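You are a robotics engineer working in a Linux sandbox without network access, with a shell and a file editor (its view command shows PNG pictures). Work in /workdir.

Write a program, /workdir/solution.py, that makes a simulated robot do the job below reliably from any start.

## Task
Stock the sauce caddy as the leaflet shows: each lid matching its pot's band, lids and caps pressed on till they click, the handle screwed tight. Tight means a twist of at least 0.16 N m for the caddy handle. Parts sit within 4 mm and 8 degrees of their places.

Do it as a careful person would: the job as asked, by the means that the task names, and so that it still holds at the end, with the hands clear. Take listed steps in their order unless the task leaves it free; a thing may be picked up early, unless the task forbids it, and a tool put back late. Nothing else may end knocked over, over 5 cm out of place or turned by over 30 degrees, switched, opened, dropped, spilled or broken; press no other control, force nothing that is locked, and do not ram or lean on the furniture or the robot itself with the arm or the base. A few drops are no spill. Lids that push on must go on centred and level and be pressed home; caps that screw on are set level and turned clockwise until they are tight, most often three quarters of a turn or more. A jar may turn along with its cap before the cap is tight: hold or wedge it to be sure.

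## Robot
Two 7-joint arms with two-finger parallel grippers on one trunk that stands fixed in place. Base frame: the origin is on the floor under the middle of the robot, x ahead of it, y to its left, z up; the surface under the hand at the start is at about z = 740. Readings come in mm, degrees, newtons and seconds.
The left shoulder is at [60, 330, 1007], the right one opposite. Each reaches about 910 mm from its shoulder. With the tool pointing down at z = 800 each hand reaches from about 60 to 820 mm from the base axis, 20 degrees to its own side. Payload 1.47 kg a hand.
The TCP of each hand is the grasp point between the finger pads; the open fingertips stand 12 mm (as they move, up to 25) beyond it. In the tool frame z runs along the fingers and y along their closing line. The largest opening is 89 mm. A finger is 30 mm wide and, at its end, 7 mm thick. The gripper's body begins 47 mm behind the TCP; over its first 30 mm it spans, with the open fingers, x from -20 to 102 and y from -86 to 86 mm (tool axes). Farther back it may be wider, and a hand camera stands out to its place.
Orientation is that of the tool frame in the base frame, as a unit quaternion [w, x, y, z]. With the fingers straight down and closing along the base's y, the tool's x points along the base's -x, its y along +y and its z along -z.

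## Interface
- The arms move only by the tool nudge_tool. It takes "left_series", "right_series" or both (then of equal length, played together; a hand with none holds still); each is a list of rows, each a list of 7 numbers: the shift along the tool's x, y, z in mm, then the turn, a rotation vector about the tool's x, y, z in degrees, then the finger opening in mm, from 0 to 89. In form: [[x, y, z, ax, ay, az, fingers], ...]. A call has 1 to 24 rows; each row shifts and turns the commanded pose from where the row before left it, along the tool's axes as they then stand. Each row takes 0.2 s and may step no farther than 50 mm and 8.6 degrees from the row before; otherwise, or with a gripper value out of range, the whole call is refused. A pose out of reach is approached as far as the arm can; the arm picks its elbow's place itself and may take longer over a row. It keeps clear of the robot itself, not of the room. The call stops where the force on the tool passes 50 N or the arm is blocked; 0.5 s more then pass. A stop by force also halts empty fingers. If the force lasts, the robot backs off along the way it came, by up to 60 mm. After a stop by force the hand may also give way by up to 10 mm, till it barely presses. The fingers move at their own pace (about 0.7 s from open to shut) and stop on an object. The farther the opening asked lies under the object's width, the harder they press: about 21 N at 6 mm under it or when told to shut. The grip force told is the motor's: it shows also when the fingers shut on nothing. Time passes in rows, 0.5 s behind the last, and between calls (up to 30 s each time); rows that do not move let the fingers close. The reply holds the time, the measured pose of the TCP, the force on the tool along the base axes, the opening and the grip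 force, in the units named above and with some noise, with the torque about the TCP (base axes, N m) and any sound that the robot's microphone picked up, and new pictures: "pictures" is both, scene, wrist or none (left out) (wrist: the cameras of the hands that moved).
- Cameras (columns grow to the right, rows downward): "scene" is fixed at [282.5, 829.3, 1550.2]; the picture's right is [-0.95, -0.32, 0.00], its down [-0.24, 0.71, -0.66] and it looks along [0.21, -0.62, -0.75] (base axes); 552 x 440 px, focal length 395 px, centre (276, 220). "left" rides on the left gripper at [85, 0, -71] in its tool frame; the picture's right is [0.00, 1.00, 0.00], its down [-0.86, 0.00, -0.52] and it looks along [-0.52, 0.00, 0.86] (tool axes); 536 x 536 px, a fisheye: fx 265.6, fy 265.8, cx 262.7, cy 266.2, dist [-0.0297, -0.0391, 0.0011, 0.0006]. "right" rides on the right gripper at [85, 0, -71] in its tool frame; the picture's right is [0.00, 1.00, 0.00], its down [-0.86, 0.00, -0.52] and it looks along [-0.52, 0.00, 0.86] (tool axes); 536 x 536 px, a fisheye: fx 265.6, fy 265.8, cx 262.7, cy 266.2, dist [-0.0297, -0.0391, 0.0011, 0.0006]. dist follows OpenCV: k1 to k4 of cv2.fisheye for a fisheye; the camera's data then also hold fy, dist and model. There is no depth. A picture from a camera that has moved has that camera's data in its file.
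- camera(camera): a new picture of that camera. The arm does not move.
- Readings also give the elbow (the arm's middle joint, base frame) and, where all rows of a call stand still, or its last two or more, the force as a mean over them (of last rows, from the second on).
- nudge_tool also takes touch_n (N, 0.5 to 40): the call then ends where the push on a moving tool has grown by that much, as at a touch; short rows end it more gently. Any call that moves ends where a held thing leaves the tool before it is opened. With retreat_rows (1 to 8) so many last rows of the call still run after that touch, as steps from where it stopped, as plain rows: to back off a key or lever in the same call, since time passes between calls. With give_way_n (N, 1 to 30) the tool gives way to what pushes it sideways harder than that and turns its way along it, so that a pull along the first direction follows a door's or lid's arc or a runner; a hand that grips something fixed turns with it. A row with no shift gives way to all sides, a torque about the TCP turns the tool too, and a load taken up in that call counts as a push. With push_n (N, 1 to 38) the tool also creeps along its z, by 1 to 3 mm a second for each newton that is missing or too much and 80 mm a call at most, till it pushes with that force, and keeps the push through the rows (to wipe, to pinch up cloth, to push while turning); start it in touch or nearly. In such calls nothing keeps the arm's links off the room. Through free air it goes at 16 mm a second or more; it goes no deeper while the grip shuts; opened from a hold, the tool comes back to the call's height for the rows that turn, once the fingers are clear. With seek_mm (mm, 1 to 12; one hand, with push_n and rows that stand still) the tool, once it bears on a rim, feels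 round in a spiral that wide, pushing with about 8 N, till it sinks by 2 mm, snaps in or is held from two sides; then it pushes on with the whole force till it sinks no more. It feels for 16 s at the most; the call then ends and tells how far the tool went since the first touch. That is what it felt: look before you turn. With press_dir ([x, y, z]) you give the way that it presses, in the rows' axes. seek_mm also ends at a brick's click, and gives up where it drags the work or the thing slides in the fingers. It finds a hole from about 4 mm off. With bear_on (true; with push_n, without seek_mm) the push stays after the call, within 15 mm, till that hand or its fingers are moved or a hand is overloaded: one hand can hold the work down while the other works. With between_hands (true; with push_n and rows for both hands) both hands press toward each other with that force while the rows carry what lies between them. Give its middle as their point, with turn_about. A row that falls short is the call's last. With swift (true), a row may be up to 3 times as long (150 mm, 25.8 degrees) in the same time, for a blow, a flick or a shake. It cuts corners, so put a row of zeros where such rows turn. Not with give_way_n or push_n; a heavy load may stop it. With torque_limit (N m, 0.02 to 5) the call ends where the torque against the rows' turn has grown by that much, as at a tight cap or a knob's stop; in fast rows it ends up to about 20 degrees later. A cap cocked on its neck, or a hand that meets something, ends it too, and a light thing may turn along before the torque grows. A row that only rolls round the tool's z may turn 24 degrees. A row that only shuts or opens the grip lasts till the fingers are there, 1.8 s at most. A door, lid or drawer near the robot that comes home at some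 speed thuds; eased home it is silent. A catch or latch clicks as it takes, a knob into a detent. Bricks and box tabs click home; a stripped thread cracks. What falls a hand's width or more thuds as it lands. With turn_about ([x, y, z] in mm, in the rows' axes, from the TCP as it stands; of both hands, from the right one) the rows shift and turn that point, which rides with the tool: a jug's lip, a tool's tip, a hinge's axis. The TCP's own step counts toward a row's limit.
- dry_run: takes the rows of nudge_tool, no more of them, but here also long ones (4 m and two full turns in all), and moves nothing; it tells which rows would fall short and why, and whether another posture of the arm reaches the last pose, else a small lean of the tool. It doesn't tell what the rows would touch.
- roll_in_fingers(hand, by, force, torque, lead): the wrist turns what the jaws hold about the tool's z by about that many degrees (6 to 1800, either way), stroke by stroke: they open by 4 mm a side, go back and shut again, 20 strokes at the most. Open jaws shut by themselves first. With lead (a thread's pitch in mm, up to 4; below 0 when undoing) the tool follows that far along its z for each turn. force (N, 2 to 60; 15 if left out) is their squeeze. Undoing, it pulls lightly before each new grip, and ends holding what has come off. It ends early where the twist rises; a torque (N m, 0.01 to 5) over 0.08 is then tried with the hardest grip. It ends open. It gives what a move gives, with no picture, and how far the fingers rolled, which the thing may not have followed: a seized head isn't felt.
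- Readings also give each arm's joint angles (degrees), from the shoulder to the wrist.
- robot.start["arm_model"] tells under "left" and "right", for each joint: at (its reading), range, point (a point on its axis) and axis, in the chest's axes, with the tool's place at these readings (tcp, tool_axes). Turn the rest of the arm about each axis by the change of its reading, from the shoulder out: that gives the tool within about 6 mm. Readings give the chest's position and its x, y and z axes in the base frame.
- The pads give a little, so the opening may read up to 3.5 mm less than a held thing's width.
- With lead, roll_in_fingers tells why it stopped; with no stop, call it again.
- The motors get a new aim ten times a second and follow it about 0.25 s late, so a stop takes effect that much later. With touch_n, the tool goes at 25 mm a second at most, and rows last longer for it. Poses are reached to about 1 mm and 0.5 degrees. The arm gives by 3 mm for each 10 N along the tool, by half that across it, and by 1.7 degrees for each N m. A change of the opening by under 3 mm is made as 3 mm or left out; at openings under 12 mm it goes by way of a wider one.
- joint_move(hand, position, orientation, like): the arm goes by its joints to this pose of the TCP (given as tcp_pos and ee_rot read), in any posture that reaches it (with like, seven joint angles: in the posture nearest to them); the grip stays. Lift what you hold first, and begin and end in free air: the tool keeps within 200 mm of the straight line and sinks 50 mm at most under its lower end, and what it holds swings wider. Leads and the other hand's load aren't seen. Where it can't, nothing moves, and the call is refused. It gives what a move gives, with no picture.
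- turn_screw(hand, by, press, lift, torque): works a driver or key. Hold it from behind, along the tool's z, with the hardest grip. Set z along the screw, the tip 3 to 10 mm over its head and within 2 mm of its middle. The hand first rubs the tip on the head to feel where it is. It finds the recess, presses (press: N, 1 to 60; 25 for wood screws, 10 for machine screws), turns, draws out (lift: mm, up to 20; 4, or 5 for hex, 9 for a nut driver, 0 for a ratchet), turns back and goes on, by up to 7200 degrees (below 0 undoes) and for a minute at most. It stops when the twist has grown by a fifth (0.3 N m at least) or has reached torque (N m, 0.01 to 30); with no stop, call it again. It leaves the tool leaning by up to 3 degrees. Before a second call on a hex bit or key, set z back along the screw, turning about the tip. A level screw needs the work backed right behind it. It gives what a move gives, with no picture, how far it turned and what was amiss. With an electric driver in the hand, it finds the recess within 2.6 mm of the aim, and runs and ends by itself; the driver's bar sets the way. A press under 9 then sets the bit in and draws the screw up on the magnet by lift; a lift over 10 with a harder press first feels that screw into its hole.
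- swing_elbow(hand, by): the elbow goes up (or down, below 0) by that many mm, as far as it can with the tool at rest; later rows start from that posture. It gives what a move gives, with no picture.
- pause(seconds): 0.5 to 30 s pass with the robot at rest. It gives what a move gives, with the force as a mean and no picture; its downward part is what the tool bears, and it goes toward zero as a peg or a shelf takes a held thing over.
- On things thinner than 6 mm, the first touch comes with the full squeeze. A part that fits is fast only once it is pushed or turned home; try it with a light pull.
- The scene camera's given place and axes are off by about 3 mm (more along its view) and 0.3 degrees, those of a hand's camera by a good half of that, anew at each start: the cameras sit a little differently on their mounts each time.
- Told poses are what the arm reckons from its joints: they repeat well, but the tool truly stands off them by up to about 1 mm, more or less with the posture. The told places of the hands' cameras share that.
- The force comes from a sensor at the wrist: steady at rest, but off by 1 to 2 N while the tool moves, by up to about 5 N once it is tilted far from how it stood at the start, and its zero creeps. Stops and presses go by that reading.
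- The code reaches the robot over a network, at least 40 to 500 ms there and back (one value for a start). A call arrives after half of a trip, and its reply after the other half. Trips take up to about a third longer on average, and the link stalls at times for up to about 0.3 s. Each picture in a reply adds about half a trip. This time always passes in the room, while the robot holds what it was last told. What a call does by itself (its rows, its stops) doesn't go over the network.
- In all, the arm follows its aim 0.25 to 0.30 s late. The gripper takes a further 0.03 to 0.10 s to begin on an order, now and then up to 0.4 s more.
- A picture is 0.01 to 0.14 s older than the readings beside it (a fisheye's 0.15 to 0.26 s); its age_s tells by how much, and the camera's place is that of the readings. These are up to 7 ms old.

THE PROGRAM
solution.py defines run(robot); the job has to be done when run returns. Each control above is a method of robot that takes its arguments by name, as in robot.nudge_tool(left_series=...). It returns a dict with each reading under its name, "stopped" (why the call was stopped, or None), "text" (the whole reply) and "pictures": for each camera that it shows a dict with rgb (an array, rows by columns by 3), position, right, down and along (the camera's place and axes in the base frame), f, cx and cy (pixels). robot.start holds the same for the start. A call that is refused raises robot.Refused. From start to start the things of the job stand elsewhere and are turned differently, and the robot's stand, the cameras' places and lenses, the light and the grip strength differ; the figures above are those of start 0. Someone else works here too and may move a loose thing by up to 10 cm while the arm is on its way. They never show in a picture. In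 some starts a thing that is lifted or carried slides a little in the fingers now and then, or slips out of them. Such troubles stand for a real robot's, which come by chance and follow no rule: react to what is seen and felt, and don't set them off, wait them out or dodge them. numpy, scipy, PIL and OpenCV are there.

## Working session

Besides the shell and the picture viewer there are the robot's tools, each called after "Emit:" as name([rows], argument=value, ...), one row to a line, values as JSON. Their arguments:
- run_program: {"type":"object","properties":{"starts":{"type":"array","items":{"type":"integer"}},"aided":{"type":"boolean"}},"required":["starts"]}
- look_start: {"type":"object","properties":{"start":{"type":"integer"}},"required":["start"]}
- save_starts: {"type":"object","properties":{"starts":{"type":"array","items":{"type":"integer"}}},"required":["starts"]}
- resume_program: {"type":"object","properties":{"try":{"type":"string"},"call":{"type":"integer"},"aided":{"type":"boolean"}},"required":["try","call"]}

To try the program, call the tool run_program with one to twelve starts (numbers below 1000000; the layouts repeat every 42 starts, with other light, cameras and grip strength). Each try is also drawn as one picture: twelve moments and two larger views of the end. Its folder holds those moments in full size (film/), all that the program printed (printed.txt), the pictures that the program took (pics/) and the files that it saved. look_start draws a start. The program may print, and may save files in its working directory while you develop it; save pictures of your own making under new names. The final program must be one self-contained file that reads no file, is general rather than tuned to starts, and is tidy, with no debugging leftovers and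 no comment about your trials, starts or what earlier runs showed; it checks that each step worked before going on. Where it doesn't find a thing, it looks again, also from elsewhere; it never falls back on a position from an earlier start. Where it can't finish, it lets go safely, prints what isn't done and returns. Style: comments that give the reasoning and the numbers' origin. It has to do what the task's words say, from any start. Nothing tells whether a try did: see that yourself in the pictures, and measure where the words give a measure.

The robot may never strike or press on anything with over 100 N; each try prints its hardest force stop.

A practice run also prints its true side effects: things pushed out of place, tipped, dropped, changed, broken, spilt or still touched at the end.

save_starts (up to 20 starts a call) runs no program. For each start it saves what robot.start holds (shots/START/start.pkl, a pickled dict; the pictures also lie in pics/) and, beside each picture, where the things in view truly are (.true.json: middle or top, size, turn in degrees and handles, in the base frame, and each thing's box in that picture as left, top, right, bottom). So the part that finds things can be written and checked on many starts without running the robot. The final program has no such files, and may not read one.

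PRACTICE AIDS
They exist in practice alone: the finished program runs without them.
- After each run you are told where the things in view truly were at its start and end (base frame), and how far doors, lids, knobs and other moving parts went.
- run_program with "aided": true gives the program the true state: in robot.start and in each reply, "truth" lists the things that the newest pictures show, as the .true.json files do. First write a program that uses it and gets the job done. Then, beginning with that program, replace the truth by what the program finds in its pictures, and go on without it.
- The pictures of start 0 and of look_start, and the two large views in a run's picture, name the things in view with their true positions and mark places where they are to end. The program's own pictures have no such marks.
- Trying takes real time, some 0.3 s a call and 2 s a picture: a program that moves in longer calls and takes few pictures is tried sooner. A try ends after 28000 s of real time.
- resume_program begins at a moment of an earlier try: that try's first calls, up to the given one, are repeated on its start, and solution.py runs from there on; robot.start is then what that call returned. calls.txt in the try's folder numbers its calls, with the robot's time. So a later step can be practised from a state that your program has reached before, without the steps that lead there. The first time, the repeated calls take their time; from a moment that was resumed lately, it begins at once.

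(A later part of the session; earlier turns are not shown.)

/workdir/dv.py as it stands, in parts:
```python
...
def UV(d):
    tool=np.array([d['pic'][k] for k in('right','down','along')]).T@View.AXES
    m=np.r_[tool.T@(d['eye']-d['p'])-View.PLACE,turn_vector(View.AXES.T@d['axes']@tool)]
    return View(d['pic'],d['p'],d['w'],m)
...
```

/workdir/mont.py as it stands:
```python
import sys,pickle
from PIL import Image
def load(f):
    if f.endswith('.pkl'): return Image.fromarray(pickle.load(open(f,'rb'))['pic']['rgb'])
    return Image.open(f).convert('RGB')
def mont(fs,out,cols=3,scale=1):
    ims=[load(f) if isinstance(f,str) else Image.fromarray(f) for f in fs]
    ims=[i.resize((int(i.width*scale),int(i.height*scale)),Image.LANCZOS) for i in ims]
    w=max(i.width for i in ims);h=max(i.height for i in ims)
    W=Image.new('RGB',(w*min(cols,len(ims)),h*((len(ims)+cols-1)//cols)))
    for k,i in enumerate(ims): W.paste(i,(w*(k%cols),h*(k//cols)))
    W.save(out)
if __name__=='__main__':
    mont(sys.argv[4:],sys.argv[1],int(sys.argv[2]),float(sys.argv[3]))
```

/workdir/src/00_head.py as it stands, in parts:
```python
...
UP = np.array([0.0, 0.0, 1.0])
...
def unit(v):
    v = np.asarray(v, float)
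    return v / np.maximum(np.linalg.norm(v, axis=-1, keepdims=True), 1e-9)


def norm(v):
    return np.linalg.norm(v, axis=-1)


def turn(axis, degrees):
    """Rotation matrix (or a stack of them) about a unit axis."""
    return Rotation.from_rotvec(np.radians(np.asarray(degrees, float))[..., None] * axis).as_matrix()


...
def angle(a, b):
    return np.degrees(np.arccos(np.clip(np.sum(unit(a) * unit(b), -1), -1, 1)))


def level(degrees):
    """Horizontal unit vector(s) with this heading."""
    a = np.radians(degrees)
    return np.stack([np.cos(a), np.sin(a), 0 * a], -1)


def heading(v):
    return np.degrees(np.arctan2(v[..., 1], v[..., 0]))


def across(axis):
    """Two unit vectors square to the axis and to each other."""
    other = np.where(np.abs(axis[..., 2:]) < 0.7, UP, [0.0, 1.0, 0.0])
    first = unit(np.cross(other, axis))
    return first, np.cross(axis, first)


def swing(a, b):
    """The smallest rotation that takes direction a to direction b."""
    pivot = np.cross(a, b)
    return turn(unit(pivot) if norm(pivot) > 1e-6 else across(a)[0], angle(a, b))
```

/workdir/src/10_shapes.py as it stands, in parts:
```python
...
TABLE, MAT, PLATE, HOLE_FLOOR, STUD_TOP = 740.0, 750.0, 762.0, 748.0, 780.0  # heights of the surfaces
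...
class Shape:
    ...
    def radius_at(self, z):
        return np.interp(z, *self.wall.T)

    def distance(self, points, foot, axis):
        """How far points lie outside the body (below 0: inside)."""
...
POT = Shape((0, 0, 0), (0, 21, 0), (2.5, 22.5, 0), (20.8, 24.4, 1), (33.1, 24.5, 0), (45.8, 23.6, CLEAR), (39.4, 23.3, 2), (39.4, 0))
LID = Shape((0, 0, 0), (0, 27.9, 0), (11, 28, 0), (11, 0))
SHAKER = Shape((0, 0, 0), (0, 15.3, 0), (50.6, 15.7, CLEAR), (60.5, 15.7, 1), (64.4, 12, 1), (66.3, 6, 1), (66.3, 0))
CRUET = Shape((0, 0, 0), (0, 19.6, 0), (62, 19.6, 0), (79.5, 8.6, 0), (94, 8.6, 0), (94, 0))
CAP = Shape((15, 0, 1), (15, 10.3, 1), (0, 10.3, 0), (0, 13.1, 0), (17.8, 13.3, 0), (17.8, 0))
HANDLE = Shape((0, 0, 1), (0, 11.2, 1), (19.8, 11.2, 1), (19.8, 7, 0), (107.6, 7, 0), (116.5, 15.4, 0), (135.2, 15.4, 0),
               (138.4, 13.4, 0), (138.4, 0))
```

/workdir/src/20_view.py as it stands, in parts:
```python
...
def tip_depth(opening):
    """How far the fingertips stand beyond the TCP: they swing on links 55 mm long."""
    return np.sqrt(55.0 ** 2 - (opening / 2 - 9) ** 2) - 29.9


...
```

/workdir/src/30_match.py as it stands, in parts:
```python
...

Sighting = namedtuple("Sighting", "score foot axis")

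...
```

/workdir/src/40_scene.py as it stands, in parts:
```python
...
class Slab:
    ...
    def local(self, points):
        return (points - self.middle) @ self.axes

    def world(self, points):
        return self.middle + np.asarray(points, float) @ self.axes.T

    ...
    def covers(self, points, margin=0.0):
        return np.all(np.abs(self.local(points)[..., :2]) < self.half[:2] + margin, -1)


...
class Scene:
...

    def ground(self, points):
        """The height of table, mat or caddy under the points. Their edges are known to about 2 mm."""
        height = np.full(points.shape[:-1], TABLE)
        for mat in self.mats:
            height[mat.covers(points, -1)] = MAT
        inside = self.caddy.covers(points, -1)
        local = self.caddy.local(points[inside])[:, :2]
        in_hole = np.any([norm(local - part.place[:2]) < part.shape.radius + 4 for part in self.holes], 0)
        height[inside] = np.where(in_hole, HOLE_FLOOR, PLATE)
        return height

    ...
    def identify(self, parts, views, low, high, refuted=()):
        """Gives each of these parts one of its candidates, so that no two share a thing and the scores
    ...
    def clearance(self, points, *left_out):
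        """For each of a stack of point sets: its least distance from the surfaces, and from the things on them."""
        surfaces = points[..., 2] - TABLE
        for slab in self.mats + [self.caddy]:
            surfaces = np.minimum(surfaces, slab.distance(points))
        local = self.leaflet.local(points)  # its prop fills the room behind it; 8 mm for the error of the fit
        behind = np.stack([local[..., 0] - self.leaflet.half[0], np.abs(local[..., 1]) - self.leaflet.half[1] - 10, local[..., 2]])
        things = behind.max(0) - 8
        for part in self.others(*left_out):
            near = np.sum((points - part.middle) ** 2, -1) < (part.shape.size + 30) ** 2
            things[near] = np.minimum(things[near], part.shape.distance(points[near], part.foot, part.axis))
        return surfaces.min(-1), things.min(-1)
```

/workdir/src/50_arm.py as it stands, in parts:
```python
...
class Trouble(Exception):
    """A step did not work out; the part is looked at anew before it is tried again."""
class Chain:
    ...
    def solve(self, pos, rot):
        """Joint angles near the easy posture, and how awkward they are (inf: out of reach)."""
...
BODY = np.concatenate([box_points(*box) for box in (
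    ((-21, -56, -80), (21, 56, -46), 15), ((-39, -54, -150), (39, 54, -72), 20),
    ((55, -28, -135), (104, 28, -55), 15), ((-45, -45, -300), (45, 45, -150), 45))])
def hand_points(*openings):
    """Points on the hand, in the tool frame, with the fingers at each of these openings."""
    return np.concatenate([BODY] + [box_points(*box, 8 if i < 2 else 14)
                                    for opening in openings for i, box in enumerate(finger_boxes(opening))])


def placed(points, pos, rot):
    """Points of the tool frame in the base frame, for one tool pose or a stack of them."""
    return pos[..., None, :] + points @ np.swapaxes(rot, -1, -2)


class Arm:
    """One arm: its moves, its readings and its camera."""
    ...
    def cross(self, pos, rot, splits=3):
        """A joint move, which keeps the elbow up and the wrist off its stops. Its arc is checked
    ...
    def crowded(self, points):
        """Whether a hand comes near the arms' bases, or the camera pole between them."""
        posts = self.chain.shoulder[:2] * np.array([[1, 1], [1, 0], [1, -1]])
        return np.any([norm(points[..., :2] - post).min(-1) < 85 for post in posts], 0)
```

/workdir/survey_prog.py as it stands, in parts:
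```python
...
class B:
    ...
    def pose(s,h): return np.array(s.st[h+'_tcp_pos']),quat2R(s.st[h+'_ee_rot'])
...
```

```bash
cd /workdir && cat src/50_arm.py src/70_job.py dev/collect.py dv.py build.py
```

```text
# ---------------------------------------------------------------- the arms


class Trouble(Exception):
    """A step did not work out; the part is looked at anew before it is tried again."""


class Chain:
    """Kinematics of one arm, for stacks of poses, from the model in robot.start."""

    EASY = np.array([0.0, 10, 0, 115, 0, 55, 0])  # elbow up, fingers down over the table
    SPARE = np.array([10, 6, 10, 3, 10, 6, 12])  # degrees kept from each joint's end

    def __init__(self, model, chest, chest_axes):
        self.at, self.range = np.array(model["at"]), np.array(model["range"])
        self.points = chest + np.array(model["point"]) @ chest_axes
        self.axes = unit(np.array(model["axis"]) @ chest_axes)
        self.tcp = chest + np.array(model["tcp"]) @ chest_axes
        self.tool = Rotation.from_matrix((np.array(model["tool_axes"]) @ chest_axes).T).as_matrix()
        self.shoulder = self.points[0]

    def forward(self, joints):
        """TCP, tool axes, and each joint's point and axis."""
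        rot, shift = np.tile(np.eye(3), (len(joints), 1, 1)), np.zeros((len(joints), 3))
        points, axes = [], []
        for point, axis, change in zip(self.points, self.axes, (joints - self.at).T):
            points.append(rot @ point + shift)
            axes.append(rot @ axis)
            rot = rot @ turn(axis, change)
            shift = points[-1] - rot @ point
        return rot @ self.tcp + shift, rot @ self.tool, np.stack(points, 1), np.stack(axes, 1)

    def solve(self, pos, rot):
        """Joint angles near the easy posture, and how awkward they are (inf: out of reach)."""
        pos, rot = np.reshape(pos, (-1, 3)), np.reshape(rot, (-1, 3, 3))
        easy = np.tile(self.EASY, (len(pos), 1))
        easy[:, 0] = heading(pos - 200 * rot[:, :, 2] - self.shoulder) * self.axes[0, 2]
        low, high = self.range[:, 0] + self.SPARE, self.range[:, 1] - self.SPARE
        joints = easy.copy()
        lever = 250.0  # mm that a radian of the tool's lean counts for: the length of wrist and hand
        for step in range(30):  # the last joint only rolls the tool, so it is set afterwards
            tcp, tool, points, axes = self.forward(joints)
            miss = np.concatenate([pos - tcp, lever * (rot[:, :, 2] - tool[:, :, 2])], 1)
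            jac = np.concatenate([np.cross(axes, tcp[:, None] - points),
                                  lever * np.cross(axes, tool[:, None, :, 2])], 2)[:, :6]
            pull = 3000 * 0.7 ** step * np.array([0.3, 0.1, 3, 0.1, 1, 0.1])
            want = (jac @ miss[..., None])[..., 0] + pull * np.radians(easy - joints)[:, :6]
            change = np.linalg.solve(jac @ jac.transpose(0, 2, 1) + np.diag(pull + 150), want[..., None])[..., 0]
            change *= np.minimum(1, 0.4 / (np.abs(change).max(1, keepdims=True) + 1e-9))
            joints[:, :6] = np.clip(joints[:, :6] + np.degrees(change), low[:6], high[:6])
        _, tool, points, axes = self.forward(joints)
        joints[:, 6] = np.degrees(np.arctan2(np.sum(np.cross(tool[:, :, 0], rot[:, :, 0]) * axes[:, 6], 1),
                                             np.sum(tool[:, :, 0] * rot[:, :, 0], 1)))
        stretch = norm(points[:, 5] - self.shoulder)  # 649 with the elbow straight
        awkward = (joints[:, 2] / 60) ** 2 + (joints[:, 4] / 90) ** 2 + (joints[:, 6] / 170) ** 6
        awkward += (np.maximum(stretch - 615, 0) / 25) ** 2
        reached = (norm(miss) < 1) & (np.abs(joints[:, 6]) < high[6]) & (stretch < 644)
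        return joints, np.where(reached, awkward, np.inf)


CRUISE = 862.0  # hand and load travel above this: a cruet on a mat, the tallest loose thing, ends at 845
OPEN = 89.0
# Behind the fingers, in the tool frame: the palm, the gripper's barrel, the camera on its bracket, the wrist.
BODY = np.concatenate([box_points(*box) for box in (
    ((-21, -56, -80), (21, 56, -46), 15), ((-39, -54, -150), (39, 54, -72), 20),
    ((55, -28, -135), (104, 28, -55), 15), ((-45, -45, -300), (45, 45, -150), 45))])


def hand_points(*openings):
    """Points on the hand, in the tool frame, with the fingers at each of these openings."""
    return np.concatenate([BODY] + [box_points(*box, 8 if i < 2 else 14)
                                    for opening in openings for i, box in enumerate(finger_boxes(opening))])


def placed(points, pos, rot):
    """Points of the tool frame in the base frame, for one tool pose or a stack of them."""
    return pos[..., None, :] + points @ np.swapaxes(rot, -1, -2)


class Arm:
    """One arm: its moves, its readings and its camera."""

    def __init__(self, robot, name, scene):
        self.robot, self.name, self.scene = robot, name, scene
        start = robot.start
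        self.chain = Chain(start["arm_model"][name], np.array(start["chest position"]), np.array(start["chest axes"]))
        self.side = np.sign(self.chain.shoulder[1])
        self.mount = np.zeros(6)
        self.opening = OPEN
        self.load = np.zeros((0, 3))  # points on what the hand holds, in the tool frame
        self.heard = ""
        self.note(start)

    def note(self, reply):
        """Takes this arm's readings from a reply, and returns why the call stopped, if it did."""
        self.reply = reply
        self.pos, quat, self.joints, self.force, self.torque, self.width = (
            np.array(reply[f"{self.name}_{key}"], float)
            for key in ("tcp_pos", "ee_rot", "joint angles", "contact_force", "ft_torque", "width"))
        self.rot = Rotation.from_quat(np.roll(quat, -1)).as_matrix()
        self.heard += str(reply.get("heard") or "")
        return reply["stopped"]

    def play(self, rows, **options):
        series = [[*map(float, row), float(self.opening)] for row in rows]
        return self.note(self.robot.nudge_tool(**{self.name + "_series": series}, **options))

    def rows(self, shift, twist=(0, 0, 0), step=30):
        """Equal rows for a straight shift (base axes) with a turn (rotation vector, tool axes)."""
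        count = int(np.clip(np.ceil(max(norm(shift) / step, norm(twist) / 8)), 1, 24))
        turns = self.rot @ turn(unit(twist), norm(twist) * np.arange(count) / count)
        return [np.append(shift @ rot, twist) / count for rot in turns]

    def shift(self, shift, step=30, **options):
        return self.play(self.rows(shift, step=step), **options)

    def line(self, pos, rot, step=30, **options):
        """Goes straight to a pose through free air."""
        stopped = self.play(self.rows(pos - self.pos, turn_vector(self.rot.T @ rot), step), **options)
        if stopped or norm(self.pos - pos) > 5:
            raise Trouble(stopped or "the hand fell short of a pose")

    def set_fingers(self, opening):
        self.opening = opening
        self.play([np.zeros(6)] * 2)

    def view(self):
        return View(self.reply["pictures"][self.name], self.pos, self.width, self.mount)

    def look(self):
        """Two rows of rest first, since the picture is up to 0.26 s older than the pose."""
        self.play([np.zeros(6)] * 2, pictures="wrist")
        return self.view()

    def points(self):
        return np.concatenate([hand_points(self.opening), self.load])

    def above(self, pos, rot):
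        """Where the hand joins the cruising height from a pose: straight above it, or drawn toward
        the shoulder where the reach ends or the leaflet is in the way."""
        points = self.points()
        top = pos + UP * max(0, CRUISE - placed(points, pos, rot)[:, 2].min())
        options = top + np.outer([0, 10, 20, 35, 60, 100], unit((self.chain.shoulder - pos) * [1, 1, 0]))
        good = np.isfinite(self.chain.solve(options, np.tile(rot, (len(options), 1, 1)))[1])
        return options[np.argmax(good)]

    def rise(self):
        top = self.above(self.pos, self.rot)
        if top[2] > self.pos[2] + 3:
            self.line(top, self.rot)

    def travel(self, pos, rot):
        """Up to the cruising height, across by the joints, and down to a pose."""
        self.rise()
        top = self.above(pos, rot)
        self.cross(top, rot)
        if norm(top - pos) > 1:
            self.line(pos, rot)

    def cross(self, pos, rot, splits=3):
        """A joint move, which keeps the elbow up and the wrist off its stops. Its arc is checked
        first, and split at a higher or nearer point where it would come close to something."""
        joints = self.chain.solve(pos, rot)[0][0]
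        path, turns = self.chain.forward(np.linspace(self.joints, joints, 21))[:2]
        points = placed(self.points(), path, turns)
        room = points[..., 2].min(1) - CRUISE + 20
        if self.scene.leaflet:
            room = np.minimum(room, self.scene.clearance(points)[1])
        if splits and room.min() < min(14, room[0] - 3, room[-1] - 3):
            worst = np.clip(room.argmin(), 5, 15)
            inward = (self.chain.shoulder - path[worst]) * [1, 1, 0]
            via = path[worst] + (UP + unit(inward) * (norm(inward) > 400)) * (25 - room[worst])
            self.cross(via, turns[worst], splits - 1)
            self.cross(pos, rot, splits - 1)
            return
        try:
            stopped = self.note(self.robot.joint_move(
                hand=self.name, position=pos.tolist(), like=joints.tolist(),
                orientation=np.roll(Rotation.from_matrix(rot).as_quat(), 1).tolist()))
        except self.robot.Refused as refusal:
            stopped = str(refusal)
        if stopped:
            raise Trouble(stopped)

    def park(self):
        """Out to its own side, clear of the other arm."""
        pos = np.array([330, 520 * self.side, 1060])
        if norm(self.pos - pos) > 20:
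            self.travel(pos, turn(UP, 180) @ DOWN)

    def viewpoint(self, target, distance, bearing):
        """A tool pose that shows a point from about this distance, with the camera on about this side of it."""
        yaw, lean, slant, extra = (a.ravel() for a in np.meshgrid(
            np.arange(-180, 180, 20), (0, 15, 30, -15), (36, 20, 5), (0, 40, 90)))
        outward = unit((target - self.chain.shoulder) * [1, 1, 0])
        rot = turn(np.cross(outward, UP), lean) @ turn(UP, bearing + yaw + 180) @ DOWN
        sight = (rot @ level(90 + slant)[:, [0, 2, 1], None])[..., 0]
        pos = target - sight * (distance + extra)[:, None] - rot @ View.PLACE
        points = placed(hand_points(OPEN)[::3], pos, rot)
        cost = angle(-sight, unit(level(bearing) + 1.4 * UP)) / 15 + np.abs(lean) / 25 + (36 - slant) / 60 + extra / 40
        cost += 0.3 * self.chain.solve(pos, rot)[1] + 100 * (points[..., 2].min(1) < CRUISE - 12)
        cost += 100 * (self.scene.clearance(points)[1] < 15) + 100 * self.crowded(points)
        return (pos[cost.argmin()], rot[cost.argmin()]) if cost.min() < 100 else None

    def crowded(self, points):
        """Whether a hand comes near the arms' bases, or the camera pole between them."""
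        posts = self.chain.shoulder[:2] * np.array([[1, 1], [1, 0], [1, -1]])
        return np.any([norm(points[..., :2] - post).min(-1) < 85 for post in posts], 0)
# ---------------------------------------------------------------- looking around


class Lookout:
    """Moves the hand cameras about and keeps the scene up to date."""

    def __init__(self, robot):
        self.scene = Scene()
        self.arms = [Arm(robot, name, self.scene) for name in ("left", "right")]

    def use(self, arm):
        """Gives one arm the table."""
        for other in self.arms:
            if other is not arm:
                other.park()
        return arm

    def nearest_arm(self, point):
        return min(self.arms, key=lambda arm: norm(arm.chain.shoulder - point))

    def views_of(self, arm, target, distance, bearings):
        """Pictures of a point from these sides; a bearing of 0 is the side away from the shoulder."""
        views = []
        for bearing in bearings:
            pose = arm.viewpoint(target, distance, heading(target - arm.chain.shoulder) + bearing)
            if pose:
                self.use(arm).travel(*pose)
                views.append(arm.look())
        return views

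    def first_look(self):
        """Finds caddy and leaflet from above the leaflet's top, where the hands can meet nothing."""
        scene, views = self.scene, [arm.view() for arm in self.arms]
        for arm in self.arms:
            arm.line(np.append(arm.pos[:2], max(arm.pos[2], 1060)), arm.rot)
        for x, y in ((520, 220), (400, 150), (620, 330)):
            for arm in sorted(self.arms, key=lambda arm: arm.pos[1] * arm.side):
                arm.cross(np.array([x, y * arm.side, 1070.0]), turn(UP, 75 * arm.side) @ DOWN)
                views.append(arm.look())
            agreement, scene.caddy, _ = scene.search_caddy(views)
            scene.leaflet = find_board(views, leaflet_at, (*scene.caddy.middle[:2] + [220, 0], 0), PAPER)
            if agreement > 0.5 and scene.leaflet:
                return views
        raise Trouble("the caddy and its leaflet were not found")

    def calibrate(self, arm):
        """The caddy's holes, seen from four sides and two distances, tell how the camera sits on its mount."""
        target = self.scene.caddy.middle
        way = target - arm.chain.shoulder
        target = target - unit(way * [1, 1, 0]) * np.clip(norm(way[:2]) - 590, 0, 110)
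        views = self.views_of(arm, target, 300, (-135, 45)) + self.views_of(arm, target, 225, (135, -45))
        agreement, caddy, mount = self.scene.fit_caddy(views, self.scene.caddy, arm.mount)
        if agreement > 0.5:
            arm.mount, self.scene.caddy = mount, caddy
        return views

    def sweep(self, arm):
        """Pictures that cover this arm's side of the table."""
        views = []
        for x, y in ((-130, 230), (-130, 440), (60, 480), (60, 290), (230, 220), (230, 440)):
            target = self.scene.caddy.middle + [x, y * arm.side, 0]
            views += self.views_of(arm, target, 270, [-90 * arm.side * (-1) ** len(views)])
        return views

    def region(self):
        x, y, _ = self.scene.caddy.middle
        return (x - 300, y - 640), (x + 380, y + 640)

    def survey(self):
        scene = self.scene
        self.first_look()
        views = [view for arm in self.arms for view in self.calibrate(arm) + self.sweep(arm)]
        x, y, _ = scene.caddy.middle
        scene.leaflet = find_board(views, leaflet_at, (x + 220, y, 0), PAPER) or scene.leaflet
        scene.mats = [mat for side in (1, -1) if (mat := find_board(views, mat_at, (x - 20, y + 310 * side, 0), TEAL))]
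        return views
import pickle,time
def pack(v): return dict(pic=v.picture,p=v.tcp,w=89,eye=v.eye,axes=v.axes)
def run(robot):
    L=Lookout(robot); sc=L.scene; views=L.survey(); out={'survey':[pack(v) for v in views],'truth':robot.start.get('truth'),'close':{}}
    out['slabs']=[(b.middle,b.axes,b.half) for b in [sc.caddy,sc.leaflet]+sc.mats]
    print([a.mount.round(2).tolist() for a in L.arms])
    for p in sc.parts:
        c=sc.candidates(p,views,*L.region())[0]; p.foot,p.axis=c.foot,c.axis
    for p in sorted(sc.parts,key=lambda p:p.foot[1]):
        try: vs=L.views_of(L.nearest_arm(p.middle),p.middle,220,(-120,0,120))
        except Trouble as e: print(p.name,e); continue
        out['close'][p.name]=dict(foot=p.foot,axis=p.axis,views=[pack(v) for v in vs])
    pickle.dump(out,open('data.pkl','wb'))
# dev helpers
import subprocess,glob,pickle,time,sys,os
os.environ.setdefault('OMP_NUM_THREADS','1'); os.environ.setdefault('OPENBLAS_NUM_THREADS','1')
for _f in sorted(glob.glob('/workdir/src/*.py')): exec(compile(open(_f).read(),_f,'exec'))
from mont import mont
np.set_printoptions(precision=2,suppress=True,linewidth=200)
def SV(pic,m=np.array([0,1,0,0,0,0.])):
    tool=np.array([pic[k] for k in('right','down','along')]).T@View.AXES
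    return View(pic,pic['position']-tool@View.PLACE,89,m)
def shape_of(n): return LID if 'lid' in n else POT if 'pot' in n else CAP if 'cap' in n else CRUET if 'cruet' in n else SHAKER if 'shaker' in n else HANDLE
def untone(t):
    m=np.exp(t[2]); d=t[0]/.707; e=t[1]/.408; b=(3-e)/3; return np.round(m*np.array([(3-b+d)/2,(3-b-d)/2,b])).astype(int)
def draw(v,shape,foot,axis,size=440,text=''):
    e=shape.edges(foot[None],axis[None],v.eye,True); m=e.length>0; px,n,_=v.trace(e.points[m],e.along[m],e.over[m])
    c=(px.min(0)+px.max(0))/2; r=(px.max(0)-px.min(0)).max()/2*1.15+8; s=size/2/r
    im=cv2.warpAffine((255*(v.picture['rgb']/255)**.7).astype(np.uint8),np.array([[s,0,size/2-s*c[0]],[0,s,size/2-s*c[1]]]),(size,size),flags=cv2.INTER_CUBIC)
    for p,d in zip((px-c)*s+size/2,n):
        cv2.circle(im,tuple(np.round(p).astype(int)),1 if size>200 else 0,(0,255,255),-1)
    if text: cv2.putText(im,text,(2,12),0,.42,(255,255,255),1)
    return im
TN={'orange pot lid':'carrot lid','green pot lid':'celery lid','white pot lid':'onion lid','yellow pot lid':'garlic lid','red pot lid':'tomato lid','brown pot lid':'walnut lid','small salt shaker':'salt shaker','small pepper shaker':'pepper shaker'}
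def UV(d):
    tool=np.array([d['pic'][k] for k in('right','down','along')]).T@View.AXES
    m=np.r_[tool.T@(d['eye']-d['p'])-View.PLACE,turn_vector(View.AXES.T@d['axes']@tool)]
    return View(d['pic'],d['p'],d['w'],m)
def load(f):
    D=pickle.load(open(f,'rb')); sc=Scene(); sc.caddy,sc.leaflet,*sc.mats=[Slab(*b) for b in D['slabs']]
    for p in sc.parts:
        if p.name in D['close']: c=D['close'][p.name]; p.foot,p.axis=c['foot'],c['axis']
    D['T']={TN.get(t['name'],t['name']):t for t in D['truth'] or []}
    return D,sc
import glob,sys
# python3 build.py [extra files]: concatenates src/*.py and extras into solution.py
parts=[open(f).read().rstrip('\n') for f in sorted(glob.glob('/workdir/src/*.py'))+sys.argv[1:]]
open('/workdir/solution.py','w').write('\n\n\n'.join(parts)+'\n')
```

View /workdir/start0/pics/000_scene.png

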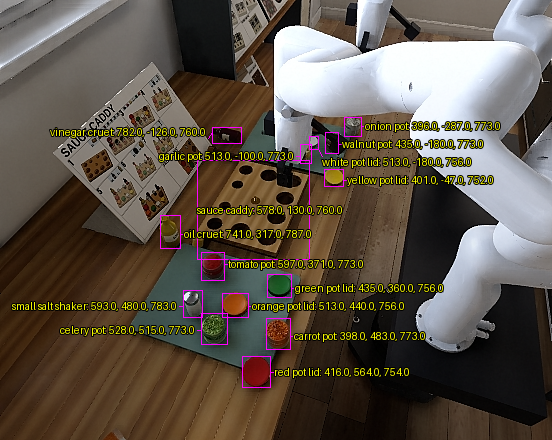

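```bash
cd /workdir && ls runs | tail -30 && cat t9.py t11.py mont.py && python3 -c "
import json,glob
f=sorted(glob.glob('shots/8/pics/*.true.json'));print(f)
d=json.load(open(f[0]));print(json.dumps(d)[:2500])"
```

```text
010_start19
010_start20
010_start21
010_start22
010_start23
010_start24
010_start5
011_start25
011_start26
011_start27
011_start28
011_start29
011_start30
011_start31
011_start32
011_start33
011_start34
011_start35
011_start36
012_start37
012_start38
012_start39
012_start40
012_start41
013_start14
014_start2
014_start26
014_start8
015_start17
015_start8
from dv import *
TN={'orange pot lid':'carrot lid','green pot lid':'celery lid','white pot lid':'onion lid','yellow pot lid':'garlic lid','red pot lid':'tomato lid','brown pot lid':'walnut lid','small salt shaker':'salt shaker','small pepper shaker':'pepper shaker'}
def one(s):
    D=pickle.load(open(f'sv/{s}.pkl','rb')); vs=[SV(p) for p in D['pics']]; T={TN.get(t['name'],t['name']):t for t in D['truth']}
    sc=Scene(); t=T['sauce caddy']; sc.caddy=caddy_at(*t['centre'][:2],t['yaw']); sc.mats=find_mats(vs)
    print(s,[(m.middle[:2].round(),m.half[:2].round(),heading(m.axes[:,0]).round(1)) for m in sc.mats])
    C=sc.caddy.middle; o=[]
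    for p in sc.parts:
        t0=time.time(); c=sc.candidates(p,vs,(C[0]-280,C[1]-620),(930,C[1]+620))
        mid=[x.foot+x.axis*p.shape.height/2 for x in c]
        print(f'{p.name:14s} {time.time()-t0:.1f}s',T.get(p.name,{}).get('tilt'),[(round(float(x.score),2),int(angle(x.axis,UP)),int(norm(m-T[p.name]['centre'])) if p.name in T else m[:2].astype(int).tolist()) for x,m in zip(c,mid)][:3])
        o.append(draw(nearest_views(vs,mid[0],1)[0],p.shape,c[0].foot,c[0].axis,190,p.name))
    return o
if __name__=='__main__':
    mont(sum([one(int(s)) for s in sys.argv[1:]],[]),'v/a.png',10)
from dv import *
o=[]
for f in sys.argv[1:]:
  D,sc=load(f)
  for p in sc.parts:
    vs=[UV(d) for d in D['close'][p.name]['views']]; t0=time.time()
    m=Matcher(p,vs,sc.others(p)); c=m.climb(*m.poses_at(p.middle),sc.ground,keep=6); q=m.polish(c[0].foot,c[0].axis); p.foot,p.axis=q.foot,q.axis
    t=D['T'].get(p.name)
    print(f'{p.name:14s} {time.time()-t0:.1f}s',[(round(float(x.score),2),int(angle(x.axis,UP))) for x in c[:4]],'->',round(q.score,2),round(angle(q.axis,UP),1),t and t['tilt'],(p.middle-(t['centre'] if t else 0)).round(1))
    D['close'][p.name].update(foot=q.foot,axis=q.axis)
    if p.name in('onion pot','walnut pot','oil cap','vinegar cap'): o+=[draw(v,p.shape,q.foot,q.axis,300,p.name) for v in vs]
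  pickle.dump(D,open(f.replace('data','fit'),'wb'))
mont(o,'v/a.png',6)
import sys,pickle
from PIL import Image
def load(f):
    if f.endswith('.pkl'): return Image.fromarray(pickle.load(open(f,'rb'))['pic']['rgb'])
    return Image.open(f).convert('RGB')
def mont(fs,out,cols=3,scale=1):
    ims=[load(f) if isinstance(f,str) else Image.fromarray(f) for f in fs]
    ims=[i.resize((int(i.width*scale),int(i.height*scale)),Image.LANCZOS) for i in ims]
    w=max(i.width for i in ims);h=max(i.height for i in ims)
    W=Image.new('RGB',(w*min(cols,len(ims)),h*((len(ims)+cols-1)//cols)))
    for k,i in enumerate(ims): W.paste(i,(w*(k%cols),h*(k//cols)))
    W.save(out)
if __name__=='__main__':
    mont(sys.argv[4:],sys.argv[1],int(sys.argv[2]),float(sys.argv[3]))
['shots/8/pics/000_left.true.json', 'shots/8/pics/000_right.true.json', 'shots/8/pics/000_scene.true.json']
{"time_s": 0.0, "things": [{"name": "sauce caddy", "centre": [535.0, 194.0, 760.0], "size": [300.0, 216.0, 40.0], "yaw": -91.0, "tilt": 0, "foot_top_z": [740.0, 780.0], "box": [146, 196, 357, 318]}, {"name": "carrot pot", "centre": [385.0, 490.0, 773.0], "size": [49.0, 49.0, 46.0], "yaw": -90.0, "tilt": 0, "foot_top_z": [750.0, 796.0], "box": [422, 165, 464, 209]}, {"name": "celery pot", "centre": [468.0, 600.0, 773.0], "size": [49.0, 49.0, 46.0], "yaw": -165.0, "tilt": 0, "foot_top_z": [750.0, 796.0], "box": [457, 220, 486, 256]}, {"name": "onion pot", "centre": [354.0, -307.0, 764.0], "size": [49.0, 49.0, 46.0], "yaw": -174.0, "tilt": 90, "foot_top_z": [730.0, 798.0], "box": [3, 173, 30, 211]}, {"name": "garlic pot", "centre": [466.0, -25.0, 773.0], "size": [49.0, 49.0, 46.0], "yaw": 15.0, "tilt": 0, "foot_top_z": [750.0, 796.0], "box": [91, 211, 130, 253]}, {"name": "tomato pot", "centre": [480.0, 397.0, 773.0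], "size": [49.0, 49.0, 46.0], "yaw": 46.0, "tilt": 0, "foot_top_z": [750.0, 796.0], "box": [366, 218, 406, 260]}, {"name": "walnut pot", "centre": [336.0, -178.0, 773.0], "size": [49.0, 49.0, 46.0], "yaw": -89.0, "tilt": 0, "foot_top_z": [750.0, 796.0], "box": [23, 149, 60, 194]}, {"name": "oil cruet", "centre": [718.0, 678.0, 760.0], "size": [40.0, 40.0, 95.0], "yaw": 138.0, "tilt": 90, "foot_top_z": [731.0, 788.0], "box": [438, 312, 461, 343]}, {"name": "vinegar cruet", "centre": [723.0, -213.0, 760.0], "size": [40.0, 40.0, 95.0], "yaw": 89.0, "tilt": 90, "foot_top_z": [732.0, 787.0], "box": [71, 312, 96, 349]}, {"name": "small salt shaker", "centre": [543.0, 530.0, 783.0], "size": [32.0, 32.0, 66.0], "yaw": -90.0, "tilt": 0, "foot_top_z": [750.0, 816.0], "box": [425, 260, 454, 293]}, {"name": "small pepper shaker", "centre": [513.0, -213.0, 783.0], "size": [32.0, 32.0, 66.0], "yaw": -43.0, "tilt": 0, "foot_top_z": [750.0, 816.0], "box": [35, 247, 59, 277]}, {"name": "orange pot lid", "centre": [553.0, 618.0, 755.0], "size": [56.0, 56.0, 12.0], "yaw": -89.0, "tilt": 21, "foot_top_z": [740.0, 771.0], "box": [452, 258, 468, 286]}, {"name": "green pot lid", "centre": [345.0, 387.0, 754.0], "size": [56.0, 56.0, 12.0], "yaw": 117.0, "tilt": 18, "foot_top_z": [739.0, 770.0], "box": [364, 124, 408, 171]}, {"name": "white pot lid", "centre": [449.0, -138.0, 756.0], "size": [56.0, 56.0, 12.0], "yaw": -91.0, "tilt": 0, "foot_top_z": [750.0, 762.0], "box": [55, 205, 82, 240]}, {"name": "yellow pot lid", "centre": [360.0, -9.0, 755.0], "size": [56.0, 56.0, 
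```

```bash
cd /workdir && cat > src/60_plan.py <<'EOF'
# ---------------------------------------------------------------- choosing grips

Pose = namedtuple("Pose", "foot axis")
Grip = namedtuple("Grip", "foot axis width cost")  # a part's pose in the tool frame, and its width between the pads
Hop = namedtuple("Hop", "arm grip take leave target")  # take, leave: the tool's axes; no target: to the part's place

SIDE_ROOM = 6  # mm between each open finger and the part: several times the error of a close look
# How far above a part's foot the fingers may end, the best first: on its widest stretch, and clear of the caddy's plate.
GRIP_HEIGHTS = {POT: (20, 27), LID: (2.5,), SHAKER: (28, 18, 40), CRUET: (34, 22, 44), CAP: (3,), HANDLE: (110, 55, 0)}


def grips_for(shape):
    """Grips across the part's axis. At a slant of 0 the fingers point at its top, at 90 at its side."""
    grips = []
    for slant in (0, 12, -12, 24, -24, 36, -36, 55, -55, 72, -72, 90, -90, 108, -108, 125, -125, -140):
        sin, cos = np.abs(level(slant)[1::-1])
        axis = level(slant - 90)[[0, 2, 1]]
        for rank, height in enumerate(GRIP_HEIGHTS[shape]):
            radius = shape.radius_at(height + np.arange(30)).max()
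            # The tips, 30 mm wide, reach past the axis, but stay 2.5 mm off a table that the part lies on.
            depth = 15 if abs(slant) < 30 else min(15, (max(radius, 12) - 2.5 - 15 * cos) / sin)
            foot = UP * (tip_depth(2 * radius) - depth) - axis * (height + depth * cos + 15 * sin)
            if shape.distance(BODY, foot, axis).min() > 4 and shape.distance(hand_points(2 * radius), foot, axis).min() > -0.5:
                grips.append(Grip(foot, axis, 2 * radius, rank / 2 + abs(slant) / 40))
    return grips


def presses_for(shape):
    """Ways to put the shut fingertips on the middle of a part's top: flat, or one edge where the hand has to lean."""
    presses = []
    for slant in (0, 12, -12, 24, -24):
        axis = level(slant - 90)[[0, 2, 1]]
        presses.append(Grip(np.array([-14 * np.sign(slant), 0, tip_depth(0)]) - axis * shape.height, axis, 0, abs(slant) / 6))
    return presses


def way_in(shape, grip, rot):
    """From a grip's pose to where the fingertips are 12 mm clear of the part, as straight up as the pads allow."""
    way = unit(rot[..., 2, :] * [1, 0, 1])
    tips = np.array([[side, 0, tip_depth(grip.width)] for side in (-15, 15)])
    length = (way @ shape.shell(grip.foot, grip.axis).T).max(-1) - (way @ tips.T).min(-1) + 12
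    return (rot @ way[..., None])[..., 0] * length[..., None]


def tool_pose(grip, pose, rot):
    """The tool pose, nearest to given tool axes, in which a grip holds the part in a pose."""
    rot = swing(rot @ grip.axis, pose.axis) @ rot
    return pose.foot - rot @ grip.foot, rot


class Planner:
    """Finds a way for one part from where it is to its place."""

    def __init__(self, scene, arms, part):
        self.scene, self.arms, self.part = scene, arms, part
        self.opening = 2 * (part.shape.radius + SIDE_ROOM)

    def options(self, pose, grips):
        """For each arm and grip, the cost of the best side to come from (inf: none will do) and the tool axes for it."""
        sides = level(np.arange(0, 360, 15))[:, :2] @ np.array(across(pose.axis))
        frames = np.stack([sides, np.cross(sides, pose.axis), np.broadcast_to(-pose.axis, sides.shape)], -1)
        rots = np.array([frames @ turn(level(90), 90 + heading(grip.axis[::2])) for grip in grips])
        lean, roll = angle(rots[..., 2], -UP), np.abs(90 - angle(rots[..., 1], UP))
        # Beyond 58 degrees of lean the wrist would come near the table.
        costs = np.where((lean < 58) & (roll < 25), lean / 40 + roll / 10, np.inf)
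        ends = np.zeros((*costs.shape, 2, 3))
        for grip, rot, cost, end in zip(grips, rots, costs, ends):
            good = np.flatnonzero(np.isfinite(cost + grip.cost))
            cost += grip.cost
            if not len(good):
                continue
            pos, out = pose.foot - rot[good] @ grip.foot, way_in(self.part.shape, grip, rot[good])
            points = placed(hand_points(grip.width, self.opening if grip.width else 0), pos, rot[good])
            surfaces, things = self.scene.clearance(np.concatenate([points, points[:, ::3] + out[:, None] / 2], 1), self.part)
            clear = (surfaces > 1.2) & (things > 2.5) & ~self.arms[0].crowded(points[:, ::3])
            cost[good] += np.where(clear, np.maximum(10 - things, 0) / 4, np.inf)
            end[good] = np.stack([pos, pos + out], 1)
        costs = np.array([costs] * len(self.arms))
        good = np.isfinite(costs[0])
        for arm, cost in zip(self.arms, costs):
            if good.any():
                cost[good] += 0.5 * arm.chain.solve(ends[good], rots[good].repeat(2, 0))[1].reshape(-1, 2).max(1)
        return costs.min(-1), rots[np.arange(len(grips)), costs.argmin(-1)]

    def stopovers(self, axes, count):
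        """Poses with these axes on free spots of the mats, those nearest to the arms first."""
        shape, poses = self.part.shape, []
        for mat in self.scene.mats:
            spots = mat.world([(x, y, 5) for x in (-115, -55, 5, 65) for y in (-80, 0, 80)])
            spots = spots[np.argsort(norm(spots[:, :2] - [430, 0]))]
            for axis in axes:
                shell = shape.shell(-axis * shape.height / 2, axis)
                middles = spots - UP * shell[:, 2].min()
                points = middles[:, None] + shell
                room = np.minimum(self.scene.clearance(points, self.part)[1], 30) * mat.covers(points, -8).all(1)
                poses += [Pose(middles[i] - axis * shape.height / 2, axis) for i in np.argsort(-room, kind="stable")[:count] if room[i] > 12]
        return poses

    def next_hop(self):
        """The first leg of the cheapest route. Each leg is one arm with one grip that suits both its ends.
        Stopovers are tried upright first; lying ones serve to turn a part that is awkward to get at."""
        part, grips = self.part, grips_for(self.part.shape)
        # A part goes into its place under a nearly upright hand; the handle is turned about the tool's axis.
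        slants = [angle(grip.axis, -UP) for grip in grips]
        last = [grip._replace(cost=grip.cost + (slant / 12 if slant < (1 if part.shape is HANDLE else 40) else np.inf))
                for grip, slant in zip(grips, slants)]
        poses = [None, Pose(part.foot, part.axis)]
        tables = [self.options(Pose(self.scene.seat(part), UP), last), self.options(poses[1], grips)]
        for axes, count, enough in (([], 0, 6), ([UP], 5, np.inf), (level(np.arange(0, 360, 45)), 2, np.inf)):
            poses += self.stopovers(axes, count)
            tables += [self.options(pose, grips) for pose in poses[len(tables):]]
            costs = np.array([cost for cost, _ in tables])
            legs = (costs[:, None] + costs).min((2, 3))
            rest = np.append(0, np.full(len(poses) - 1, np.inf))  # from each stopover on, with 4 for stopping there
            for _ in range(3):
                rest[2:] = 4 + (legs[2:] + rest).min(1)
            if (legs[1] + rest).min() < enough:
                end = (legs[1] + rest).argmin()
                arm, grip = np.unravel_index((costs[1] + costs[end]).argmin(), costs[1].shape)
                return Hop(self.arms[arm], grips[grip], tables[1][1][arm, grip], tables[end][1][arm, grip], poses[end])
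        raise Trouble("no grip is both in reach and clear")

    def best(self, grips):
        """The arm, grip and tool axes that suit the part best where it is."""
        costs, rots = self.options(Pose(self.part.foot, self.part.axis), grips)
        arm, grip = np.unravel_index(costs.argmin(), costs.shape)
        if np.isinf(costs[arm, grip]):
            raise Trouble("it is out of reach")
        return self.arms[arm], grips[grip], rots[arm, grip]
EOF
python3 - <<'EOF'
import re
p='/workdir/src/40_scene.py'; s=open(p).read()
s=s.replace('''    def ground(self, points):''','''    def seat(self, part):
        """Where the part's foot belongs."""
        under = part.base.foot if part.base else self.caddy.world(part.place)
        return np.append(under[:2], SEATS[part.shape].home)

    def move_caddy(self, caddy):
        """Takes a newer fit of the caddy; what is in it goes along."""
        for part in self.parts:
            if part.done:
                part.foot = caddy.world(self.caddy.local(part.foot))
        self.caddy = caddy

    def ground(self, points):''')
s=s.replace('''        things = behind.max(0) - 8
''','''        things = behind.max(0) - 8
        for mat in self.mats[-1:]:  # the right mat carries a small peg
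            things = np.minimum(things, norm(points - mat.world((120, 0, 9))) - 8)
''')
open(p,'w').write(s)
p='/workdir/src/10_shapes.py'; s=open(p).read()
s+='''
# The height of a part's foot where it meets the rim of its seat, where it rests when centred, and where it is home.
Seat = namedtuple("Seat", "rim rest home")
IN_HOLE = Seat(PLATE, HOLE_FLOOR, HOLE_FLOOR)
SEATS = {POT: IN_HOLE, SHAKER: IN_HOLE, CRUET: IN_HOLE, LID: Seat(794, 791, 786), CAP: Seat(843, 835, 828), HANDLE: Seat(STUD_TOP, 775, 766)}
'''
open(p,'w').write(s)
EOF
cat > t13.py <<'EOF'
from dv import *
for f in sys.argv[1:]:
  D,sc=load(f)
  s=int(f.split('start')[1].split('/')[0])
  class R: start=pickle.load(open(f'shots/{s%42}/start.pkl','rb'))
  arms=[Arm(R,n,sc) for n in('left','right')]
  for p in sc.parts:
    for k in range(4):
      t0=time.time(); h=Planner(sc,arms,p).next_hop()
      print(f'{p.name:14s} {time.time()-t0:.1f}s',p.foot.round(),int(angle(p.axis,UP)),h.arm.name,'slant',round(90+heading(h.grip.axis[::2])),h.grip.foot,'lean',round(angle(h.take[:,2],-UP)),round(angle(h.leave[:,2],-UP)),h.target, np.abs(h.take@h.grip.axis-p.axis).max().round(3),np.linalg.det(h.take).round(2))
      if h.target: p.foot,p.axis=h.target
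      else: p.foot,p.axis,p.done=sc.seat(p),UP,True; break
print({len(grips_for(s)) for s in GRIP_HEIGHTS},len(hand_points(30,40)))
EOF
python3 t13.py runs/015_start8/fit.pkl
```

```text
Traceback (most recent call last):
  File "/workdir/t13.py", line 9, in <module>
    t0=time.time(); h=Planner(sc,arms,p).next_hop()
                      ~~~~~~~~~~~~~~~~~~~~~~~~~~~^^
  File "/workdir/src/60_plan.py", line 121, in next_hop
    raise Trouble("no grip is both in reach and clear")
dv.Trouble: no grip is both in reach and clear
```

```bash
cd /workdir && cat > /tmp/d.py <<'EOF'
import sys; sys.path.insert(0,'/workdir')
from dv import *
D,sc=load('runs/015_start8/fit.pkl')
class R: start=pickle.load(open(f'shots/8/start.pkl','rb'))
arms=[Arm(R,n,sc) for n in('left','right')]
for s in GRIP_HEIGHTS: print([(round(90+heading(g.axis[::2])),round(g.width)) for g in grips_for(s)])
p=sc.parts[0]; P=Planner(sc,arms,p); g=grips_for(POT)
print(p.foot,p.axis,P.options(Pose(p.foot,p.axis),g)[0]); print(sc.seat(p),P.options(Pose(sc.seat(p),UP),g)[0])
EOF
python3 /tmp/d.py
```

```text
[(0, 49), (0, 49), (12, 49), (12, 49), (-12, 49), (-12, 49), (24, 49), (24, 49), (-24, 49), (-24, 49), (36, 49), (36, 49), (-36, 49), (-36, 49), (55, 49), (55, 49), (-55, 49), (-55, 49), (72, 49), (72, 49), (-72, 49), (-72, 49), (90, 49), (90, 49), (-90, 49), (-90, 49), (108, 49), (108, 49), (252, 49), (252, 49), (125, 49), (125, 49), (235, 49), (235, 49), (220, 49), (220, 49)]
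[(0, 56), (12, 56), (-12, 56), (24, 56), (-24, 56), (36, 56), (-36, 56), (55, 56), (-55, 56), (72, 56), (-72, 56), (90, 56), (-90, 56), (108, 56), (252, 56), (125, 56), (235, 56), (220, 56)]
[(0, 31), (0, 31), (0, 31), (12, 31), (12, 31), (12, 31), (-12, 31), (-12, 31), (-12, 31), (24, 31), (24, 31), (24, 31), (-24, 31), (-24, 31), (-24, 31), (36, 31), (36, 31), (36, 31), (-36, 31), (-36, 31), (-36, 31), (55, 31), (55, 31), (55, 31), (-55, 31), (-55, 31), (-55, 31), (72, 31), (72, 31), (72, 31), (-72, 31), (-72, 31), (-72, 31), (90, 31), (90, 31), (90, 31), (-90, 31), (-90, 31), (-90, 31), (108, 31), (108, 31), (108, 31), (252, 31), (252, 31), (252, 31), (125, 31), (125, 31), (125, 31), (235, 31), (235, 31), (235, 31), (220, 31), (220, 31), (220, 31)]
[(0, 39), (0, 39), (12, 39), (12, 39), (-12, 39), (-12, 39), (24, 39), (24, 39), (24, 39), (-24, 39), (-24, 39), (-24, 39), (36, 39), (36, 39), (36, 39), (-36, 39), (-36, 39), (-36, 39), (55, 39), (55, 39), (55, 39), (-55, 39), (-55, 39), (-55, 39), (72, 39), (72, 39), (72, 39), (-72, 39), (-72, 39), (-72, 39), (90, 39), (90, 39), (90, 39), (-90, 39), (-90, 39), (-90, 39), (108, 39), (108, 39), (108, 39), (252, 39), (252, 39), (252, 39), (125, 39), (125, 39), (125, 39), (235, 39), (235, 39), (235, 39), (220, 39), (220, 39)]
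[(0, 27), (12, 27), (-12, 27), (24, 27), (-24, 27), (36, 27), (-36, 27), (55, 27), (-55, 27), (72, 27), (-72, 27), (90, 27), (-90, 27), (108, 27), (252, 27), (125, 27), (235, 27), (220, 27)]
[(0, 31), (12, 31), (-12, 31), (24, 31), (-24, 31), (36, 31), (36, 14), (-36, 31), (-36, 14), (-36, 22), (55, 31), (55, 14), (-55, 31), (-55, 14), (-55, 22), (72, 31), (72, 14), (72, 22), (-72, 31), (-72, 14), (-72, 22), (90, 31), (90, 14), (90, 22), (-90, 31), (-90, 14), (-90, 22), (108, 31), (108, 14), (108, 22), (252, 31), (252, 14), (252, 22), (125, 31), (125, 14), (125, 22), (235, 14), (235, 22), (220, 14), (220, 22)]
[385.37 490.68 749.07] [-0.03 -0.01  1.  ] [[inf inf inf inf inf inf inf inf inf inf inf inf inf inf inf inf inf inf inf inf inf inf inf inf inf inf inf inf inf inf inf inf inf inf inf inf]
 [inf inf inf inf inf inf inf inf inf inf inf inf inf inf inf inf inf inf inf inf inf inf inf inf inf inf inf inf inf inf inf inf inf inf inf inf]]
[465.78 306.13 748.  ] [[0.   0.5  0.6  1.1  0.6  1.1  1.29 1.86 1.2  1.7  1.81 2.31 1.8  2.3  2.75 3.25  inf 3.8   inf  inf  inf  inf  inf  inf  inf  inf  inf  inf  inf  inf  inf  inf  inf  inf  inf  inf]
 [ inf  inf 0.77 1.27 1.17 1.67 1.2  1.7  1.28 1.78 1.8  2.3  1.89 2.39 2.75 3.25  inf 3.47  inf  inf  inf  inf  inf  inf  inf  inf  inf  inf  inf  inf  inf  inf  inf  inf  inf  inf]]
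```

```bash
cd /workdir && cat > /tmp/d.py <<'EOF'
import sys; sys.path.insert(0,'/workdir')
from dv import *
D,sc=load('runs/015_start8/fit.pkl')
for p in sc.parts: print(p.name,p.foot,p.axis)
vs=[UV(d) for d in D['survey']]
x,y,_=sc.caddy.middle
for p in sc.parts: p.foot=None
t0=time.time(); sc.identify(sc.parts,vs,(x-260,y-600),(x+380,y+640)); print(time.time()-t0)
for p in sc.parts: print(p.name,p.foot,p.axis)
EOF
python3 /tmp/d.py
```

```text
carrot pot [385.37 490.68 749.07] [-0.03 -0.01  1.  ]
celery pot [467.92 600.52 748.72] [ 0. -0.  1.]
onion pot [ 351.88 -284.53  762.51] [ 0.1  -0.99  0.  ]
garlic pot [466.82 -25.05 749.05] [-0.02 -0.01  1.  ]
tomato pot [480.06 397.3  748.75] [-0.  0.  1.]
walnut pot [ 336.3  -178.18  749.15] [-0.  0.  1.]
carrot lid [383.46 495.46 764.88] [ 0.33 -0.41  0.85]
celery lid [346.42 388.1  746.56] [-0.28 -0.1   0.96]
onion lid [ 449.08 -138.16  748.16] [-0.    0.01  1.  ]
garlic lid [359.91 -10.64 748.26] [0.02 0.34 0.94]
tomato lid [364.2  587.25 748.14] [ 0.02 -0.01  1.  ]
walnut lid [ 325.9  -184.61  760.99] [0.41 0.12 0.9 ]
salt shaker [543.15 529.98 749.35] [-0.    0.01  1.  ]
pepper shaker [ 512.36 -213.52  749.15] [-0.  0.  1.]
oil cruet [686.9  642.99 757.15] [0.66 0.75 0.02]
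vinegar cruet [ 675.8  -212.65  757.1 ] [ 1.   -0.02  0.01]
oil cap [548.95 475.37 748.15] [ 0.03 -0.01  1.  ]
vinegar cap [ 356.21 -112.26  748.38] [ 0.03 -0.01  1.  ]
handle [721.82 -95.09 748.07] [-0.74  0.64  0.19]
24.416926860809326
carrot pot [385.63 490.02 750.  ] [0. 0. 1.]
celery pot [468.87 599.63 750.32] [-0.01  0.02  1.  ]
onion pot [ 352.49 -285.21  763.96] [ 0.1  -0.99  0.02]
garlic pot [466.31 -25.3  750.  ] [0. 0. 1.]
tomato pot [480.13 395.64 750.48] [-0.01  0.02  1.  ]
walnut pot [ 336.34 -178.48  750.  ] [0. 0. 1.]
carrot lid [553.31 616.95 747.96] [0.03 0.29 0.96]
celery lid [348.23 386.19 748.21] [-0.29 -0.08  0.95]
onion lid [ 449.63 -138.31  750.  ] [0. 0. 1.]
garlic lid [359.8  -10.02 750.96] [0.05 0.39 0.92]
tomato lid [364.57 587.94 750.  ] [0. 0. 1.]
walnut lid [ 447.48 -219.04  750.  ] [0. 0. 1.]
salt shaker [543.15 530.37 750.  ] [0. 0. 1.]
pepper shaker [ 512.59 -213.3   750.  ] [0. 0. 1.]
oil cruet [686.85 643.89 759.6 ] [0.67 0.74 0.  ]
vinegar cruet [ 675.7  -213.96  759.6 ] [1. 0. 0.]
oil cap [549.84 475.51 750.  ] [0. 0. 1.]
vinegar cap [ 356.74 -116.47  763.72] [-0.15  0.99 -0.02]
handle [ 712.61 -103.3   757.41] [-0.71  0.7   0.07]
```

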